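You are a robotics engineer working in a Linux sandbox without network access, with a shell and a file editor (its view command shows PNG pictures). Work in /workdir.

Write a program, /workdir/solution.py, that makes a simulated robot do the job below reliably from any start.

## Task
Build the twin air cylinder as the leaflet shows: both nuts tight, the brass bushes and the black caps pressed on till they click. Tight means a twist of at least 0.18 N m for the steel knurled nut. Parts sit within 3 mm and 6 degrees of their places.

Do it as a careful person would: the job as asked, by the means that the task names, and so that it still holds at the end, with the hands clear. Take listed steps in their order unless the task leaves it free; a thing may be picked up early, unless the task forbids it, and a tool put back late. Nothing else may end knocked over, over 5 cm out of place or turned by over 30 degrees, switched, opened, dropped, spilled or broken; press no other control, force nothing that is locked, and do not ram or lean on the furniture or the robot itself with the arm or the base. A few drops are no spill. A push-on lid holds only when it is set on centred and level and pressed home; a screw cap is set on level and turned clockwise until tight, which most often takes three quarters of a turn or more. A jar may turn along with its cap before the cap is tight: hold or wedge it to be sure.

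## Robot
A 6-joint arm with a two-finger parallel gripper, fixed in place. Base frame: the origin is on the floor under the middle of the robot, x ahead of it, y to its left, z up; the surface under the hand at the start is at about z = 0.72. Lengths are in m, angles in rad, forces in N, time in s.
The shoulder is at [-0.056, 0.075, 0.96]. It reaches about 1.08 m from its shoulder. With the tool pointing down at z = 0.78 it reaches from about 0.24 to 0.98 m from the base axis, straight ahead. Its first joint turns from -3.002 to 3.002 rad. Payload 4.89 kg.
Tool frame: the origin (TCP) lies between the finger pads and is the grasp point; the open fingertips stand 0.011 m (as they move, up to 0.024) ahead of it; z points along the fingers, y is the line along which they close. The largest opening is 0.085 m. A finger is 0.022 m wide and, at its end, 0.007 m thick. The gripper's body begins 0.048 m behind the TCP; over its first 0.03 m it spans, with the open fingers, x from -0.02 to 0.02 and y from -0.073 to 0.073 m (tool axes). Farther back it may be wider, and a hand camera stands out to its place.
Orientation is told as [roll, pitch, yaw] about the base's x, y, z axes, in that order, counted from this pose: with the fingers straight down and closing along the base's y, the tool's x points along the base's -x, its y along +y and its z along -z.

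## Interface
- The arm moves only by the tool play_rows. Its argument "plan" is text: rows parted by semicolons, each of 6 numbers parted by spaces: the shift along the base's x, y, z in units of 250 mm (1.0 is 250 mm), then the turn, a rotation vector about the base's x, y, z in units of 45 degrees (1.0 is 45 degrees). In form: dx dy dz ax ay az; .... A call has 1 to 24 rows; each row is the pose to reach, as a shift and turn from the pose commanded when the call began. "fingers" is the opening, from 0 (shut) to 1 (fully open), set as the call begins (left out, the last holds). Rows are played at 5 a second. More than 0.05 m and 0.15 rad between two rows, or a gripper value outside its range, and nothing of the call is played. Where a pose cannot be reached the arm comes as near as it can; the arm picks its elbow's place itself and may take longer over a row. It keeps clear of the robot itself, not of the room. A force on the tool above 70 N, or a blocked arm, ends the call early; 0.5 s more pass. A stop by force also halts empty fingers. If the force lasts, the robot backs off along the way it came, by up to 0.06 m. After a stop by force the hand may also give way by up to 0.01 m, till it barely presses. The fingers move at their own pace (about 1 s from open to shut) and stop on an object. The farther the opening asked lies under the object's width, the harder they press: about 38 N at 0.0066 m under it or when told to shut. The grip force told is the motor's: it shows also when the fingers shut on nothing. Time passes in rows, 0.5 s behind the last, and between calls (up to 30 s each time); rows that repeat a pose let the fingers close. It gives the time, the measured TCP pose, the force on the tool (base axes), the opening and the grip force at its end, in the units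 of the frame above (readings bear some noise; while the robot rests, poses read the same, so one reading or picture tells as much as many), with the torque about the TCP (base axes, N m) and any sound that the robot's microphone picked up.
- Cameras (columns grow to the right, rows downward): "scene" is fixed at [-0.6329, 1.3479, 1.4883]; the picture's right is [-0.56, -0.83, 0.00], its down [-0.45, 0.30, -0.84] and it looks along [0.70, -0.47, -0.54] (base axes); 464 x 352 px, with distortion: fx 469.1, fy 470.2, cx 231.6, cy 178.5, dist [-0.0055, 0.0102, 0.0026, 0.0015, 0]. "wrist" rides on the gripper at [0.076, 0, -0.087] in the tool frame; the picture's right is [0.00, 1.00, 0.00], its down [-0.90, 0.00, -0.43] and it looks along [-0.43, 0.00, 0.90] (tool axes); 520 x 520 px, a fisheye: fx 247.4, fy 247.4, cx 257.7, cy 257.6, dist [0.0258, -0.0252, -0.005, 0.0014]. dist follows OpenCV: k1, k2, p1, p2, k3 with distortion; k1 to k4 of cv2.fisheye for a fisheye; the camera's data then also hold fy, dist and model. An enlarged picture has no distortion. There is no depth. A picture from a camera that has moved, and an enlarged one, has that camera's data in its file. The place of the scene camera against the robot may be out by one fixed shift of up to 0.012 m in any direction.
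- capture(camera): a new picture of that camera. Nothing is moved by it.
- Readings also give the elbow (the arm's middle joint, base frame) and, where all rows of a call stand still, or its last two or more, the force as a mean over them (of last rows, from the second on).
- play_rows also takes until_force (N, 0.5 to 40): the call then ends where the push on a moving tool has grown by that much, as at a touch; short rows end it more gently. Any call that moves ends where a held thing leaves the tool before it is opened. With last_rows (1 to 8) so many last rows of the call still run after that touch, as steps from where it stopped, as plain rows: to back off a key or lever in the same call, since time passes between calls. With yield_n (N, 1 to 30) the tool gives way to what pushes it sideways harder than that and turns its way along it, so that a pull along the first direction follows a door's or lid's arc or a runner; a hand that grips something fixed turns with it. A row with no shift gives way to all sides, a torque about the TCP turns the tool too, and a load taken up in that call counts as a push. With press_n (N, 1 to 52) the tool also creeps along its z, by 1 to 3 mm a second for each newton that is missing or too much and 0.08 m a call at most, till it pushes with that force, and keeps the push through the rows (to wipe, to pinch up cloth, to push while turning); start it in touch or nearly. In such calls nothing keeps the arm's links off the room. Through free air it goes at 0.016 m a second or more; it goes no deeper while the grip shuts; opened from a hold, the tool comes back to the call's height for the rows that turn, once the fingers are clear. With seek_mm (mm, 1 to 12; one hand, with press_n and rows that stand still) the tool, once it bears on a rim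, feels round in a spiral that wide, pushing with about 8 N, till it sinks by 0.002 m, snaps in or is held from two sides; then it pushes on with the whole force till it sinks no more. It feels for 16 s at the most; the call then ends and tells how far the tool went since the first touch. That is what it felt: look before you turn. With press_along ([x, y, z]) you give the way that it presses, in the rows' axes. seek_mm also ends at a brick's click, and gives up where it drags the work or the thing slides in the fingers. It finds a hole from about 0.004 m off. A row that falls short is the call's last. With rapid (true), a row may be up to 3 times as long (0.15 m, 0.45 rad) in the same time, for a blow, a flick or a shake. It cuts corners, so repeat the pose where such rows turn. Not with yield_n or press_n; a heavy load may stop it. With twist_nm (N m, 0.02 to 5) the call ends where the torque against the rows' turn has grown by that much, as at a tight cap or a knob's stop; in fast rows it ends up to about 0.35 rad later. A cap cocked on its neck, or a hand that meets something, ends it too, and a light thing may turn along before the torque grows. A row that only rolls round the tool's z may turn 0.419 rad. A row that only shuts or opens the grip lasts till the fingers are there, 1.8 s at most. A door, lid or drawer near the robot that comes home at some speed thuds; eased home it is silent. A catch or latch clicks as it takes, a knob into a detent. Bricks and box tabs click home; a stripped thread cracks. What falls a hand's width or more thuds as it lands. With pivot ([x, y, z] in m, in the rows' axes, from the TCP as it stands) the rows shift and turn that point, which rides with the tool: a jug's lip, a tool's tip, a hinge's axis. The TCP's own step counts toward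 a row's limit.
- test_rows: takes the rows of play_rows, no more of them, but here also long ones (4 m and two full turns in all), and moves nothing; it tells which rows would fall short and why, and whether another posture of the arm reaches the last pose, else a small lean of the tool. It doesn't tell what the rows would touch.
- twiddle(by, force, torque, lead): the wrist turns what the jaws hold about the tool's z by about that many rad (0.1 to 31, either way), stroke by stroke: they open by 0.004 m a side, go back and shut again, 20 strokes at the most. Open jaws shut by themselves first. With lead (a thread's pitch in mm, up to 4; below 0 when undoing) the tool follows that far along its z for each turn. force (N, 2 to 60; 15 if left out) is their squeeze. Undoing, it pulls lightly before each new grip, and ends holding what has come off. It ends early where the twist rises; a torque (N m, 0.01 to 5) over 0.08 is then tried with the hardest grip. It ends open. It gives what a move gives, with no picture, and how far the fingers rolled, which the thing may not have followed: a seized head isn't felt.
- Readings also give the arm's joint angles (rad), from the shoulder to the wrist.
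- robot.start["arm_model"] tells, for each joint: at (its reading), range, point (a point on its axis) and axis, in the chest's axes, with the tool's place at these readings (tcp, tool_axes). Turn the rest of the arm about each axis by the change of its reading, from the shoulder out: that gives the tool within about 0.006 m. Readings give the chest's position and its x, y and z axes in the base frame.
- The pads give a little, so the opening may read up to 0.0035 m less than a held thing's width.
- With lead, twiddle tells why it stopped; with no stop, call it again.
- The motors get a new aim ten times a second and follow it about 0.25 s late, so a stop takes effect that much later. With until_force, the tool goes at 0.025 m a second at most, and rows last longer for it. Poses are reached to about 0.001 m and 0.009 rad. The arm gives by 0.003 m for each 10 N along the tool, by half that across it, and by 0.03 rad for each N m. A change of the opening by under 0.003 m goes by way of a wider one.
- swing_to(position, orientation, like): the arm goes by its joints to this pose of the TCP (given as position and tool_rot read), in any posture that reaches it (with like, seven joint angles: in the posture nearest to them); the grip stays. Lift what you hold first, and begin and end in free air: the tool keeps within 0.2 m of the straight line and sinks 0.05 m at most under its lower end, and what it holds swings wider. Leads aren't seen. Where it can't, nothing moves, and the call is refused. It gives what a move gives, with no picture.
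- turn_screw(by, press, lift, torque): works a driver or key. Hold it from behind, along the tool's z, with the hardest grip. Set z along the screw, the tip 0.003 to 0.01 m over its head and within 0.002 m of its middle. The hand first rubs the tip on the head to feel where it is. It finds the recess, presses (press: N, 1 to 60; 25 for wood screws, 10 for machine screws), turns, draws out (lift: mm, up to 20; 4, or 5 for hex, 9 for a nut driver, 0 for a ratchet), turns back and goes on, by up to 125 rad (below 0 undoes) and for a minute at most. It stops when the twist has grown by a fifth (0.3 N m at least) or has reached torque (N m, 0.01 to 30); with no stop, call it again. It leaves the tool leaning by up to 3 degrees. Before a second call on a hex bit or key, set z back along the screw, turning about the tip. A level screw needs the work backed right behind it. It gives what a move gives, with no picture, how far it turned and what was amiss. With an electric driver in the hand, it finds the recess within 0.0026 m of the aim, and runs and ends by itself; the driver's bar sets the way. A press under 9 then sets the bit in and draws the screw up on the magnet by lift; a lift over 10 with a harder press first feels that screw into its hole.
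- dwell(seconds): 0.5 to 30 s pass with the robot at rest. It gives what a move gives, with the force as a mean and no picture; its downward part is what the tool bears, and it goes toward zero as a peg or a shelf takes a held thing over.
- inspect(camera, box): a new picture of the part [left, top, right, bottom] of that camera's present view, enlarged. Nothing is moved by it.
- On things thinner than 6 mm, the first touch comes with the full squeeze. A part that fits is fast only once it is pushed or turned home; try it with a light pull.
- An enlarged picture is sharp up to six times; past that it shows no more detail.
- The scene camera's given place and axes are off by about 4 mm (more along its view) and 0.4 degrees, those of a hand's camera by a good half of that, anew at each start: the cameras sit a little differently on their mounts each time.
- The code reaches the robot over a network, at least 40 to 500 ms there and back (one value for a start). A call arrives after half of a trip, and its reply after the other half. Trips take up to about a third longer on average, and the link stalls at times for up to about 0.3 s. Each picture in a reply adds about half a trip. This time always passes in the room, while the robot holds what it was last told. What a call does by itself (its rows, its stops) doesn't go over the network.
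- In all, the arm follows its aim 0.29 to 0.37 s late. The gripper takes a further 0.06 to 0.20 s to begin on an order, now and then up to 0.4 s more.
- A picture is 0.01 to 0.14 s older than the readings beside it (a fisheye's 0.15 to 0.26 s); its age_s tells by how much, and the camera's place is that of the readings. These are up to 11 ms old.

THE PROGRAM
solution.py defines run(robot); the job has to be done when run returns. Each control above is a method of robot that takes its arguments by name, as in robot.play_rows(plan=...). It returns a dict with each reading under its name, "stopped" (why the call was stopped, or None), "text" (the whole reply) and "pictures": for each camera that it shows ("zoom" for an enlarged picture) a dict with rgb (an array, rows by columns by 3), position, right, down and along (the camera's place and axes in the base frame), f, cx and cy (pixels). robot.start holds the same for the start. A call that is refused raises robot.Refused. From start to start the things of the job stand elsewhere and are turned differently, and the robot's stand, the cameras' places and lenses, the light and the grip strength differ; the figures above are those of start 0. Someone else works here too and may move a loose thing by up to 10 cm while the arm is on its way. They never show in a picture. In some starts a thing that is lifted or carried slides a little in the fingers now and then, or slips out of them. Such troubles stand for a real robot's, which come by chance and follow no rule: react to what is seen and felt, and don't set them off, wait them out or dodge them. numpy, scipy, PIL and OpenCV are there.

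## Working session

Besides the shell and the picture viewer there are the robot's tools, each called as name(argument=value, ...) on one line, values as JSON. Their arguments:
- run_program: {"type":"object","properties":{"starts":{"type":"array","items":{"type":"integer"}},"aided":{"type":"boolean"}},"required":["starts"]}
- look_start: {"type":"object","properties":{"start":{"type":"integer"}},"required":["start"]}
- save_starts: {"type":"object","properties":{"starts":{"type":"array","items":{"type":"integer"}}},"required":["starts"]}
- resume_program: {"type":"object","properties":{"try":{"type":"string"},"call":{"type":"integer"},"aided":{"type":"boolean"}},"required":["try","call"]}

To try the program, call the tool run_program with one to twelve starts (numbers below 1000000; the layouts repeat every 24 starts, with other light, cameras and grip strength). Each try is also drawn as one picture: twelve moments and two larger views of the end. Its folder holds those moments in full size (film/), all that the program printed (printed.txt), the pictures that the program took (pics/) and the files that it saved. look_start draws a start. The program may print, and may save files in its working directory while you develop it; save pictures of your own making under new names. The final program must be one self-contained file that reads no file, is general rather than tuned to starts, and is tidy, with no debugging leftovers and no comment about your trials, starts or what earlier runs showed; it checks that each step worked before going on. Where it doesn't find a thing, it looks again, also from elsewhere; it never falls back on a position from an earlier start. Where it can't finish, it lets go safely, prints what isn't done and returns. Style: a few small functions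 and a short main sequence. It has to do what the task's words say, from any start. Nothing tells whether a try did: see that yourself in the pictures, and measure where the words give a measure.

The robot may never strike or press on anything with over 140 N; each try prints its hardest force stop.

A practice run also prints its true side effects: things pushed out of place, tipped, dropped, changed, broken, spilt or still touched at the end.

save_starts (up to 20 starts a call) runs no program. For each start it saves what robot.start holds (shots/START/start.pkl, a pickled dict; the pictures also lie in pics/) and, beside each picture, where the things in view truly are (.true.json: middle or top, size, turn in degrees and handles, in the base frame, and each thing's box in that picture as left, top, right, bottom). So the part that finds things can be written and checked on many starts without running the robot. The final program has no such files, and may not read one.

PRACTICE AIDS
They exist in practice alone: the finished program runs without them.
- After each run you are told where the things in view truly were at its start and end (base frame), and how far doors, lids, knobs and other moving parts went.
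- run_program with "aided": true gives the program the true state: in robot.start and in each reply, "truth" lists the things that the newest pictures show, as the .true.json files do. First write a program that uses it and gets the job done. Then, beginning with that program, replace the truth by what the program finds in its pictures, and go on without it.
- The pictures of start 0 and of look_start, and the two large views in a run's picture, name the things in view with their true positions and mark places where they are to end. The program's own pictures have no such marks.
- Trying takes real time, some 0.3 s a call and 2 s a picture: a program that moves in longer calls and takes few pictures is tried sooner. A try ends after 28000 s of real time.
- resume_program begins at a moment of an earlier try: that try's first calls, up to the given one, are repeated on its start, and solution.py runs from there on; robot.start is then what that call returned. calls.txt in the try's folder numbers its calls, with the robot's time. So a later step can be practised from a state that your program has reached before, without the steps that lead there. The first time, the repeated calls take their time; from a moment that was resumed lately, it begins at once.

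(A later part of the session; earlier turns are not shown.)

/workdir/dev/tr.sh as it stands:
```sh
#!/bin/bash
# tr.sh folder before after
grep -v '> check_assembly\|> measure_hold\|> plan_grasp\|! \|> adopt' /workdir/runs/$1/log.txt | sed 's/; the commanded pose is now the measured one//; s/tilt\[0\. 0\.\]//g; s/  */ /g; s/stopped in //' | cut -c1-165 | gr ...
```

View /workdir/runs/020_start9/film.png

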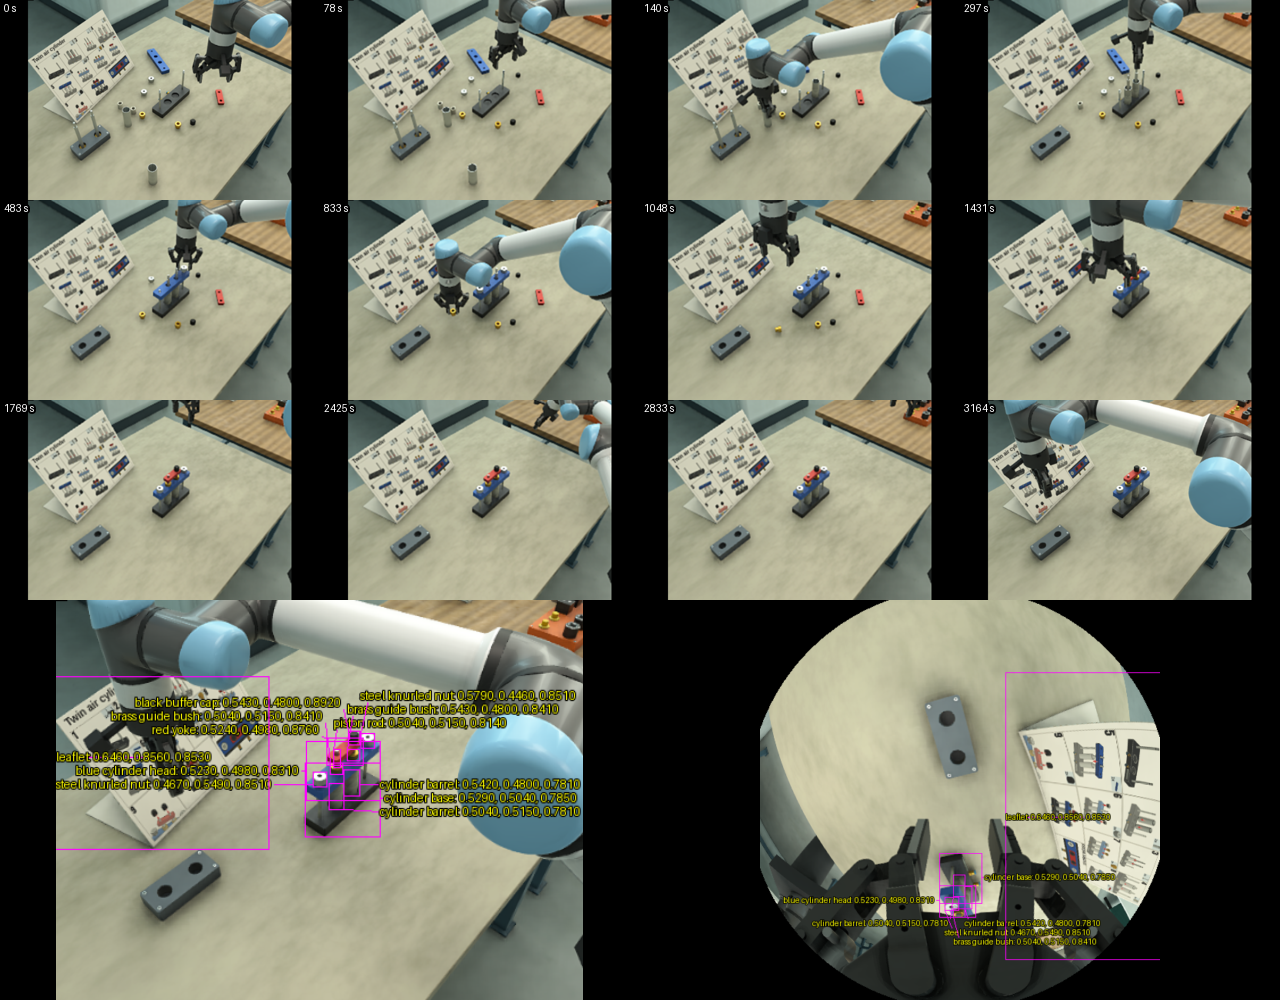

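```bash
cd /workdir && dev/tr.sh 020_start9 9 5 | head -135
```

```text
#156 t354 see pick_up head 0.51 [802.7 546.8 739.6] yaw-153.4 d [0.2 0.2 0. ] f057
#157 t358 . swin 1 [801.7 546.3 769.8] j0.10 F [0.0, 0.0, -0.4] Tz -0.01 w56.0 
#158 t360 . play 3 [801.6 546.3 769.7] j0.10 F [0.28, 0.1, -0.3] Tz 0.01 w56.0 
#159 t362 . play 5 {'until_force': 7} [801.8 546. 747. ] j0.10 F [0.1, -0.4, -0.4] Tz 0.0 w56.0 
#160 t365 . play 1 {'fingers': 0.0} [801.7 546. 747. ] j0.10 F [-0.31, -0.06, 0.2] Tz -0.02 w42.0 
#160 t365 grasp [801.5 546.2 746.6] tilt[92. 38.] yaw22.4 open56 via [761.4 477.9 719.6] yaw-105.0
#161 t366 . play 3 [802.3 545.8 785.1] j0.10 F [0.2, 0.0, -3.4] Tz 0.02 w42.0 
#161 t366 > put_down
#162 t371 . play 24 [772.4 498.5 851.6] j1.68 F [0.7, 0.4, 0.0] Tz 0.04 w0.0 thud row 19: the held thing left the tool
#162 t371 TROUBLE row 19: the held thing left the tool
#162 t371 > recover
#163 t373 . play 1 {'fingers': 0.071} [772.8 498.5 852. ] j1.68 F [-0.14, 0.27, 0.19] Tz -0.01 w6.1 
#164 t376 . play 9 [772.7 499.4 935.8] j1.68 F [-0.7, -0.7, -0.5] Tz -0.02 w6.1 
#164 t376 > search head
#165 t382 . play 24 {'fingers': 1.0} [ 693. 523.5 1060. ] j-1.38 F [-0.1, -0.1, -0.4] Tz 0.01 w85.0 
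--
#251 t586 . play 11 {'fingers': 0.494} [662.8 579.8 784.5] j0.34 F [-0.7, -0.2, 0.6] Tz -0.01 w42.0 
#252 t586 see pick_up nut 0.89 [662. 581.8 719.6] yaw0.0 d [-0.3 -0.1 0. ] f080
#252 t586 see pick_up nut 0.41 [662.6 582. 739.6] yaw0.0 d [0.4 0.1 0. ] f081
#253 t588 . swin 1 [661.9 582.3 770.8] j0.35 F [0.7, -0.2, -0.6] Tz 0.04 w42.0 
#254 t590 . play 3 [661.8 582.3 770.6] j0.35 F [0.11, 0.09, -0.03] Tz 0.01 w42.0 
#255 t592 . play 5 {'until_force': 7} [662. 582.3 749.2] j0.35 F [0.0, 0.0, -0.1] Tz 0.01 w42.0 
#256 t594 . play 1 {'fingers': 0.0} [662. 582.3 749.4] j0.35 F [-0.09, -0.22, 0.09] Tz 0.0 w27.9 
#256 t594 grasp [662.2 581.9 749.1] yaw0.0 open42 via None
#257 t596 . play 3 [663.1 581.7 785.4] j0.34 F [-0.2, 0.3, -0.1] Tz -0.02 w0.0 
#257 t596 TROUBLE the nut is not in the fingers
#257 t596 > recover
#258 t597 . play 1 {'fingers': 0.071} [663.2 581.7 785.4] j0.34 F [-0.14, 0.17, -0.02] Tz -0.01 w5.9 
#259 t601 . play 15 [662.3 581. 934.7] j0.34 F [0.2, 0.0, -0.2] Tz -0.01 w5.9 
#259 t601 > search nut+76
#260 t607 . play 18 {'fingers': 1.0} [ 594. 618.2 1071. ] j-1.65 F [0.13, -0.08, 0.5] Tz 0.01 w85.2 
--
#379 t848 . play 9 {'fingers': 0.459} [433.8 657. 785.3] j-2.26 F [-0.3, 0.7, -0.4] Tz 0.01 w38.8 
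#380 t848 see pick_up bush 0.95 [433.2 656.2 719.6] yaw180.0 d [ 1.8 -1.6 0. ] f094
#380 t848 see pick_up bush 0.41 [429.6 654.3 743.6] tilt[-0. 0.] yaw0.0 d [-1.8 -3.6 0. ] f095
#381 t850 . swin 1 [432.7 656.1 774.5] j-2.26 F [0.1, -0.4, 0.1] Tz 0.01 w38.8 
#382 t852 . play 3 [432.7 656.1 774.5] j-2.26 F [-0.21, 0.01, 0.18] Tz 0.01 w38.8 
#383 t854 . play 4 {'until_force': 7} [433.7 655.2 759.6] j-2.27 F [0.0, -0.4, 0.2] Tz 0.01 w38.8 
#384 t856 . play 1 {'fingers': 0.0} [433.6 655.1 759.4] j-2.27 F [0.04, -0.05, 0.34] Tz -0.01 w24.7 
#384 t856 grasp [431.4 657.9 758.8] yaw0.0 open39 via None
#385 t857 . play 3 [434.3 656.7 789.8] j-2.26 F [-0.2, 0.3, 0.0] Tz -0.03 w17.9 
#385 t857 TROUBLE the bush is not in the fingers
#385 t857 > recover
#386 t859 . play 1 {'fingers': 0.281} [434.3 656.7 790. ] j-2.26 F [-0.11, -0.15, -0.19] Tz 0.0 w24.1 
#387 t863 . play 15 [433.9 656.4 934.5] j-2.26 F [0.0, 0.4, 0.3] Tz 0.01 w24.1 
#387 t863 > search bush-26
#388 t867 . play 7 {'fingers': 1.0} [ 366. 695.6 1072.2] j-1.64 F [-0.45, 0.02, 0.71] Tz -0.02 w84.7 
--
#406 t920 . play 20 {'fingers': 0.459} [445.9 683.6 790.1] j-2.30 F [-0.3, 0.1, -0.1] Tz 0.03 w39.4 
#407 t920 see pick_up bush 0.97 [418.9 692.5 732.1] tilt[ 966. -258.] yaw165.1 d [-0.8 1.6 0. ] f101
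#407 t920 see pick_up bush 0.32 [448.1 684.6 732.1] tilt[-964. 268.] yaw164.5 d [ 5.2 -0.1 0. ] f102
#408 t923 . swin 1 [446. 684.9 776.9] j-2.30 F [-0.1, -0.3, -0.8] Tz -0.05 w39.4 
#409 t924 . play 3 [446.1 684.9 777. ] j-2.30 F [-0.17, 0.02, -0.02] Tz 0.01 w39.4 
#410 t927 . play 6 {'until_force': 7} [445.8 684.6 747.9] j-2.29 F [0.3, 0.4, 0.5] Tz 0.03 w39.4 
#411 t928 . play 1 {'fingers': 0.0} [445.9 684.6 748. ] j-2.29 F [0.13, -0.1, 0.02] Tz 0.01 w23.9 
#411 t928 grasp [446.8 683.7 747.8] tilt[-622. 167.] yaw165.0 open39 via [431.4 687.9 719.6] yaw180.0
#412 t930 . play 4 [444.5 684.8 792.8] j-2.29 F [0.7, 0.0, -1.5] Tz 0.05 w17.7 
#412 t930 TROUBLE the bush is not in the fingers
#412 t930 > recover
#413 t932 . play 1 {'fingers': 0.279} [444.7 684.7 792.7] j-2.29 F [0.06, 0.0, 0.12] Tz -0.01 w23.9 
#414 t936 . play 15 [443.2 685.1 932.9] j-2.29 F [0.3, 0.7, -0.1] Tz 0.02 w23.9 
#414 t936 > search bush-26
#415 t940 . play 10 {'fingers': 1.0} [ 349.3 725.8 1070.7] j-1.65 F [-0.07, -0.2, 0.38] Tz -0.01 w85.3 
--
#449 t1023 see pick_up bush 0.41 [366.9 655.4 743.6] tilt[-0. 0.] yaw0.0 d [-4.4 -2.4 0. ] f112
#450 t1026 . swin 1 [371.6 658.4 774.3] j-2.20 F [-0.1, -0.3, 0.3] Tz 0.0 w39.1 
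#451 t1027 . play 3 [371.6 658.4 774.4] j-2.20 F [-0.05, -0.18, 0.0] Tz -0.04 w39.1 
#452 t1029 . play 4 {'until_force': 7} [371.5 658.1 759. ] j-2.20 F [-0.3, -0.6, 0.8] Tz -0.03 w39.1 
#453 t1031 . play 1 {'fingers': 0.0} [371.5 658. 759. ] j-2.20 F [-0.13, 0.0, -0.16] Tz 0.01 w23.8 
#453 t1031 grasp [371.4 657.9 758.8] yaw0.0 open39 via None
#454 t1032 . play 3 [371.2 657.9 787.9] j-2.20 F [-0.4, -0.2, -0.5] Tz -0.02 w23.8 
#454 t1032 > line_up bush-26 109
#455 t1036 . play 14 [451.5 574.5 933.1] j-2.14 F [1.5, -1.5, 1.1] Tz -0.02 w0.0 thud row 10: the held thing left the tool
#455 t1036 TROUBLE row 10: the held thing left the tool
#455 t1036 > recover
#456 t1038 . play 1 {'fingers': 0.071} [449. 577.2 932.4] j-2.14 F [-0.13, -0.06, -0.05] Tz 0.02 w6.1 
#457 t1039 . play 1 [447.2 580.5 937.4] j-2.14 F [0.1, -0.2, -0.8] Tz 0.01 w6.1 
#457 t1039 > search bush-26
#458 t1042 . play 7 {'fingers': 1.0} [ 384. 621.2 1069.3] j-1.65 F [-0.52, -0.04, -0.06] Tz -0.03 w85.4 
--
#567 t1284 see pick_up cap 0.48 [688.2 357.9 738.6] yaw0.0 d [ 0.1 -0.9 0. ] f151
#568 t1286 . swin 1 [687.6 359.7 769.8] j-1.76 F [-0.4, -0.5, -0.1] Tz 0.03 w35.7 
#569 t1288 . play 3 [687.5 359.5 769.5] j-1.76 F [-0.07, 0.26, 0.1] Tz -0.01 w35.7 
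#570 t1290 . play 5 {'until_force': 7} [687.8 358.8 748.1] j-1.77 F [-0.3, 0.6, 0.1] Tz -0.02 w35.7 
#571 t1292 . play 1 {'fingers': 0.0} [687.8 358.8 748.1] j-1.77 F [-0.21, 0.3, 0.3] Tz -0.02 w22.1 
#571 t1292 grasp [688.1 358.8 747.5] yaw0.0 open36 via None
#572 t1293 . play 3 [686.7 358.7 786.2] j-1.77 F [0.1, 0.2, 0.6] Tz -0.01 w22.1 
#572 t1293 > line_up cap+26 162
#573 t1298 . play 15 [506.8 513.5 954.6] j-1.75 F [-1.01, 1.93, 0.11] Tz -0.01 w0.0 thud, thud row 15: the held thing left the tool
#573 t1298 TROUBLE row 15: the held thing left the tool
#573 t1298 > recover
#574 t1299 . play 1 {'fingers': 0.071} [507.5 513.6 953.9] j-1.75 F [-0.14, -0.12, 0.03] Tz -0.03 w5.8 thud, thud 
#575 t1301 . play 1 [507.2 513.5 958.2] j-1.75 F [-0.3, -0.7, 0.3] Tz 0.0 w5.8 
#575 t1301 > look_on_guide cap+26
#576 t1302 . play 1 [507.3 513.5 958. ] j-1.75 F [0.14, -0.37, -0.24] Tz 0.0 w5.8 
--
#666 t1495 see likeness cap 0.54 [1060.3 207.8 738.6] yaw0.0 d [2.3 1.2 0. ] True f216
#666 t1495 see likeness cap 0.54 [1070.4 238.6 730.6] tilt[ 438. -899.] yaw-64.0 d [-6.3 -6. 0. ] True f217
#666 t1495 at [1057.1 218.9 730.6] tilt[ 679. -734.] yaw-47.2
#666 t1495 > fit cap+26
#666 t1495 > pick_up cap+26
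#666 t1495 grasp [1058.4 207. 748.7] tilt[402. 372.] yaw-137.2 open33 via [846.6 276.1 730.6] tilt[ 500. -866.] yaw-60.0
#667 t1511 . play 14 {'fingers': 0.388} [1056.9 205.4 787.8] j2.46 F [-0.4, 0.2, -0.1] Tz 0.0 w33.4 
#668 t1511 see pick_up cap 0.15 [1057. 222.2 730.6] tilt[ 865. -502.] yaw-30.2 d [-0.1 3.3 0. ] f218
#668 t1511 see pick_up cap 0.13 [1071.7 197.5 730.6] tilt[-321. 947.] yaw-71.3 d [ 1.7 -7.4 0. ] f219
#668 t1511 TROUBLE the cap is not where it should be
#668 t1511 > recover
#669 t1513 . play 1 {'fingers': 0.464} [1056.9 205.5 787.8] j2.46 F [-0.18, -0.1, -0.02] Tz 0.02 w39.1 
#670 t1517 . play 15 [1047.8 201.9 933.7] j2.46 F [-0.9, -0.2, -0.3] Tz 0.0 w39.1 
#670 t1517 > search cap+26
#671 t1524 . play 24 {'fingers': 1.0} [ 914. 225. 1023.2] j-0.27 F [-0.6, -0.2, -0.3] Tz 0.03 w85.3 
--
#687 t1557 see likeness cap 0.77 [1028.5 224. 730.6] tilt[ 748. -664.] yaw-41.6 d [4.4 0.7 0. ] True f229
#687 t1557 see likeness cap 0.59 [1034.5 215.1 719.6] yaw0.0 d [6. 0.8 0. ] True f230
#687 t1557 at [1028.5 224. 730.6] tilt[ 748. -664.] yaw-41.6
#687 t1557 > fit cap+26
#687 t1557 > pick_up cap+26
#687 t1557 grasp [1031.8 213.4 749. ] tilt[289. 325.] yaw-131.6 open33 via [846.6 276.1 730.6] tilt[ 500. -866.] yaw-60.0
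#688 t1570 . play 15 {'fingers': 0.388} [1031.6 214.9 789.6] j2.35 F [0.5, 0.2, 0.3] Tz 0.03 w32.5 
#689 t1570 see pick_up cap 0.23 [1023.2 230.7 730.6] tilt[ 716. -698.] yaw-44.3 d [-5.3 6.7 0. ] f231
#689 t1570 see pick_up cap 0.18 [1035.7 216.7 730.6] tilt[-712. 702.] yaw-44.6 d [-6.9 5.3 0. ] f232
#689 t1570 TROUBLE the cap is not where it should be
#689 t1570 > recover
#690 t1572 . play 1 {'fingers': 0.453} [1031.5 215. 789.6] j2.35 F [-0.19, 0.4, 0.28] Tz -0.02 w38.8 
#691 t1576 . play 15 [1016.2 212.6 935.1] j2.35 F [0.3, 0.4, 0.0] Tz 0.01 w38.8 
#691 t1576 > search cap+26
#692 t1583 . play 24 {'fingers': 1.0} [ 894.2 235.3 1028.4] j-0.46 F [0.1, 0.0, 0.2] Tz -0.01 w84.9 
--
#706 t1617 see likeness cap 0.78 [1026.3 228.1 730.6] tilt[ 757. -654.] yaw-40.8 d [ 4.2 -0.2 0. ] True f244
#706 t1617 see likeness cap 0.54 [1029.4 219.9 719.6] yaw0.0 d [4.3 0.6 0. ] True f245
#706 t1617 at [1026.3 228.1 730.6] tilt[ 757. -654.] yaw-40.8
#706 t1617 > fit cap+26
#706 t1617 > pick_up cap+26
#706 t1617 grasp [1029.8 217.6 749. ] tilt[284. 329.] yaw-130.8 open33 via [846.6 276.1 730.6] tilt[ 500. -866.] yaw-60.0
#707 t1631 . play 15 {'fingers': 0.388} [1029.2 218.2 788.9] j2.34 F [-1.1, 1.2, -0.2] Tz 0.0 w33.1 
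```

```bash
cd /workdir && dev/tr.sh 020_start24 7 4 | head -120
```

```text
#68 t136 . play 3 [391.8 522.4 840.4] j-0.79 F [0.21, 0.04, 0.12] Tz 0.0 w44.5 
#69 t138 . play 7 {'until_force': 7} [392.2 522.2 807.8] j-0.79 F [0.2, -0.2, -0.2] Tz -0.01 w44.5 
#70 t139 . play 1 {'fingers': 0.0} [391.9 522.3 807.8] j-0.79 F [-0.21, -0.02, 0.1] Tz -0.02 w29.7 
#70 t139 grasp [391.4 522.1 807.6] yaw0.0 open44 via None
#71 t140 . play 4 [392.2 522.7 854.8] j-0.79 F [-0.5, 0.0, -1.0] Tz 0.01 w29.7 
#71 t140 > line_up barrel+26 16
#72 t144 . play 20 [376. 663.1 995.4] j-0.91 F [-1.1, 1.6, -1.0] Tz -0.01 w0.0 thud row 12: the held thing left the tool
#72 t144 TROUBLE row 12: the held thing left the tool
#72 t144 > recover
#73 t145 . play 1 {'fingers': 0.071} [378.2 660.4 994.8] j-0.90 F [0.08, 0.31, -0.13] Tz 0.03 w5.9 
#74 t146 . play 1 [380.8 658.8 999.7] j-0.91 F [0.1, -0.8, 0.3] Tz -0.01 w5.9 
#74 t146 > search barrel+26
--
#79 t165 see pick_up barrel 0.81 [389.9 521.2 720.2] yaw0.0 d [0.3 0. 0. ] f028
#80 t167 . swin 1 [390.1 521.1 840.1] j-1.57 F [-0.2, 0.0, -0.7] Tz -0.01 w44.2 
#81 t168 . play 3 [390. 521.2 840.4] j-1.56 F [0.09, -0.26, 0.14] Tz -0.01 w44.2 
#82 t170 . play 7 {'until_force': 7} [391.1 520.6 808.1] j-1.57 F [-0.4, -0.9, 0.0] Tz -0.01 w44.2 
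#83 t171 . play 1 {'fingers': 0.0} [391.1 520.7 807.9] j-1.57 F [-0.06, -0.25, 0.09] Tz -0.02 w29.4 
#83 t171 grasp [389.6 521.2 807.6] yaw0.0 open44 via None
#84 t173 . play 4 [389.4 521.4 855.2] j-1.57 F [-0.1, -0.1, -0.6] Tz 0.03 w0.2 row 4: the held thing left the tool
#84 t173 TROUBLE row 4: the held thing left the tool
#84 t173 > recover
#85 t174 . play 1 {'fingers': 0.073} [389.4 521.4 855.1] j-1.57 F [-0.06, -0.13, -0.18] Tz 0.0 w6.2 
#86 t177 . play 9 [390.4 521.5 933.7] j-1.57 F [0.4, -0.2, 0.3] Tz 0.01 w6.2 
#86 t177 > search barrel+26
--
#401 t722 . play 3 [-97.8 677.1 774.7] j-1.80 F [-0.12, 0.04, -0.05] Tz 0.02 w39.6 
#402 t724 . play 4 {'until_force': 7} [-97.5 677.5 759.8] j-1.80 F [0.6, -0.6, -0.3] Tz -0.03 w39.6 
#403 t725 . play 1 {'fingers': 0.0} [-97.5 677.5 759.7] j-1.80 F [-0.03, -0.06, 0.08] Tz 0.01 w24.9 
#403 t725 grasp [-98.3 676.7 759.5] yaw0.0 open39 via None
#404 t726 . play 3 [-98.2 677.6 790.7] j-1.80 F [0.3, 0.3, -1.0] Tz 0.02 w24.9 
#404 t726 > line_up bush+26 109
#405 t730 . play 19 [195.7 759.7 928.9] j-1.87 F [0.9, -0.3, 0.2] Tz 0.0 w0.2 row 14: the held thing left the tool
#405 t730 TROUBLE row 14: the held thing left the tool
#405 t730 > recover
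#406 t732 . play 1 {'fingers': 0.073} [191.8 759.9 928.9] j-1.87 F [0.19, -0.11, 0.0] Tz 0.02 w5.9 
#407 t732 . play 1 [188. 759.8 935.8] j-1.87 F [-0.4, 0.3, 0.4] Tz 0.01 w5.9 
#407 t732 > search bush+26
--
#414 t749 . play 3 [ 50.8 715.4 775.3] j-1.75 F [-0.2, 0.11, -0.14] Tz -0.02 w39.3 
#415 t750 . play 4 {'until_force': 7} [ 51.1 716.7 760.7] j-1.75 F [0.5, 0.6, -0.3] Tz 0.02 w39.3 
#416 t751 . play 1 {'fingers': 0.0} [ 51.1 716.7 760.6] j-1.75 F [-0.13, -0.1, 0.12] Tz 0.01 w24.9 
#416 t751 grasp [ 49.9 715.7 759.5] yaw0.0 open39 via None
#417 t753 . play 3 [ 49.2 716.7 789.1] j-1.75 F [-0.3, 0.7, -0.3] Tz 0.0 w24.9 
#417 t753 > line_up bush+26 109
#418 t756 . play 15 [308.7 790.6 952.7] j-1.85 F [1.0, -1.1, -0.5] Tz 0.01 w0.0 thud row 14: the held thing left the tool
#418 t756 TROUBLE row 14: the held thing left the tool
#418 t756 > recover
#419 t758 . play 1 {'fingers': 0.071} [305.3 790.8 951.8] j-1.85 F [0.08, 0.11, 0.11] Tz 0.0 w6.1 
#420 t759 . play 1 [302.9 790.9 956. ] j-1.84 F [0.4, 0.0, -0.2] Tz -0.02 w6.1 
#420 t759 > look_on_guide bush+26
--
#427 t789 . play 12 {'fingers': 0.4} [172.7 800.9 788.6] j-1.54 F [-0.3, 1.0, -0.1] Tz 0.01 w34.0 
#428 t789 see pick_up bush 0.87 [164.8 808.6 744.2] yaw0.0 d [ 1.2 -0.6 0. ] f091
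#428 t789 see pick_up bush 0.30 [168.5 809.6 720.2] tilt[-0. 0.] yaw0.0 d [4.8 0.4 0. ] f092
#429 t790 . swin 1 [179.3 800.5 776.7] j-1.55 F [0.7, -1.4, 0.5] Tz 0.01 w34.0 
#430 t792 . play 3 [179.2 800.5 776.7] j-1.55 F [0.03, -0.03, 0.08] Tz 0.05 w34.0 
#431 t794 . play 6 {'until_force': 7} [177.7 800.1 749.3] j-1.55 F [0.8, -0.2, -0.2] Tz -0.01 w34.0 
#432 t795 . play 1 {'fingers': 0.0} [178.3 800.2 751.3] j-1.55 F [0.58, -0.12, 2.94] Tz 0.04 w17.9 
#432 t795 TROUBLE the bush is not in the fingers
#432 t795 > recover
#433 t796 . play 1 {'fingers': 0.281} [178.2 800.2 751.3] j-1.55 F [0.11, 0.3, 0.42] Tz -0.02 w24.2 
#434 t801 . play 18 [177.1 800.7 933.9] j-1.55 F [-0.5, 0.4, 0.6] Tz 0.05 w24.2 
#434 t801 > search bush+26
--
#438 t824 . play 13 {'fingers': 0.4} [170.7 803.3 790.6] j-1.55 F [-0.4, -0.2, 0.7] Tz -0.02 w34.0 
#439 t824 see pick_up bush 0.90 [159.1 811.4 744.2] yaw0.0 d [0.3 0.2 0. ] f094
#439 t824 see pick_up bush 0.31 [160.1 807.9 720.2] tilt[-0. 0.] yaw0.0 d [ 1.3 -3.3 0. ] f095
#440 t826 . swin 1 [172.8 803.2 776.7] j-1.55 F [0.2, 0.8, 0.8] Tz 0.04 w34.0 
#441 t827 . play 3 [172.7 803.2 776.5] j-1.55 F [0.26, 0.13, -0.13] Tz -0.01 w34.0 
#442 t829 . play 6 {'until_force': 7} [173.1 801.8 747.9] j-1.55 F [0.0, -0.2, 0.1] Tz 0.0 w34.0 
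#443 t830 . play 1 {'fingers': 0.0} [173. 802.2 750.8] j-1.55 F [0.22, -0.78, 3.59] Tz 0.04 w17.3 
#443 t830 TROUBLE the bush is not in the fingers
#443 t830 > recover
#444 t832 . play 1 {'fingers': 0.274} [172.9 802.2 750.9] j-1.55 F [0.02, 0.04, 0.17] Tz 0.01 w23.6 
#445 t836 . play 18 [172.5 802.4 935.8] j-1.55 F [-1.2, 0.9, -0.6] Tz 0.0 w23.6 
#445 t836 > search bush+26
--
#449 t860 . play 13 {'fingers': 0.4} [164.1 804. 792. ] j-1.53 F [-0.4, 0.0, -0.4] Tz 0.01 w34.2 
#450 t860 see pick_up bush 0.87 [154.1 813.5 744.2] yaw0.0 d [0.9 0.1 0. ] f098
#450 t860 see pick_up bush 0.30 [157.7 814.5 720.2] tilt[-0. 0.] yaw0.0 d [4.4 1.1 0. ] f099
#451 t862 . swin 1 [168.1 805.1 776.8] j-1.54 F [0.3, 0.8, -0.3] Tz 0.03 w34.2 
#452 t863 . play 3 [168.1 805.1 776.7] j-1.54 F [-0.21, 0.14, 0.19] Tz 0.0 w34.2 
#453 t865 . play 6 {'until_force': 7} [167.4 805.6 749.4] j-1.54 F [-0.4, -0.6, -0.9] Tz 0.0 w34.2 
#454 t866 . play 1 {'fingers': 0.0} [168.1 805.9 751.2] j-1.54 F [0.34, -0.46, 2.23] Tz -0.04 w17.5 
#454 t866 TROUBLE the bush is not in the fingers
#454 t866 > recover
#455 t868 . play 1 {'fingers': 0.276} [168.1 805.7 749.3] j-1.54 F [0.06, 0.08, 0.65] Tz 0.02 w23.7 
#456 t872 . play 18 [169.2 805.4 934.1] j-1.54 F [0.3, -0.7, 0.2] Tz 0.0 w23.7 
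#456 t872 > search bush+26
--
#513 t985 . play 3 [-10.7 924.5 765.5] j-1.30 F [0.05, 0.05, -0.02] Tz -0.02 w39.8 
#514 t987 . play 4 {'until_force': 7} [-10. 924.1 748.8] j-1.30 F [0.1, -0.5, 0.0] Tz -0.04 w39.8 
#515 t988 . play 1 {'fingers': 0.0} [-10. 924.1 748.9] j-1.30 F [-0.1, 0.08, 0.42] Tz 0.02 w26.0 
#515 t988 grasp [-10.8 924.4 749.3] tilt[-396. 179.] yaw155.7 open40 via [157.7 781. 720.2] yaw150.0
#516 t989 . play 3 [-10.4 923.5 780.3] j-1.30 F [-0.2, 0.6, -0.2] Tz 0.03 w26.0 
#516 t989 > put_down
#517 t992 . play 15 [ 42.3 884.3 852.5] j-1.34 F [1.4, 0.2, 0.9] Tz 0.05 w0.3 row 8: the held thing left the tool
#517 t992 TROUBLE row 8: the held thing left the tool
#517 t992 > recover
#518 t993 . play 1 {'fingers': 0.074} [ 39.2 886. 852.6] j-1.34 F [-0.08, 0.3, 0.2] Tz 0.0 w6.3 
#519 t995 . play 9 [ 36. 886.8 936.3] j-1.35 F [-0.1, -0.7, -0.2] Tz -0.02 w6.3 
#519 t995 > search yoke
```

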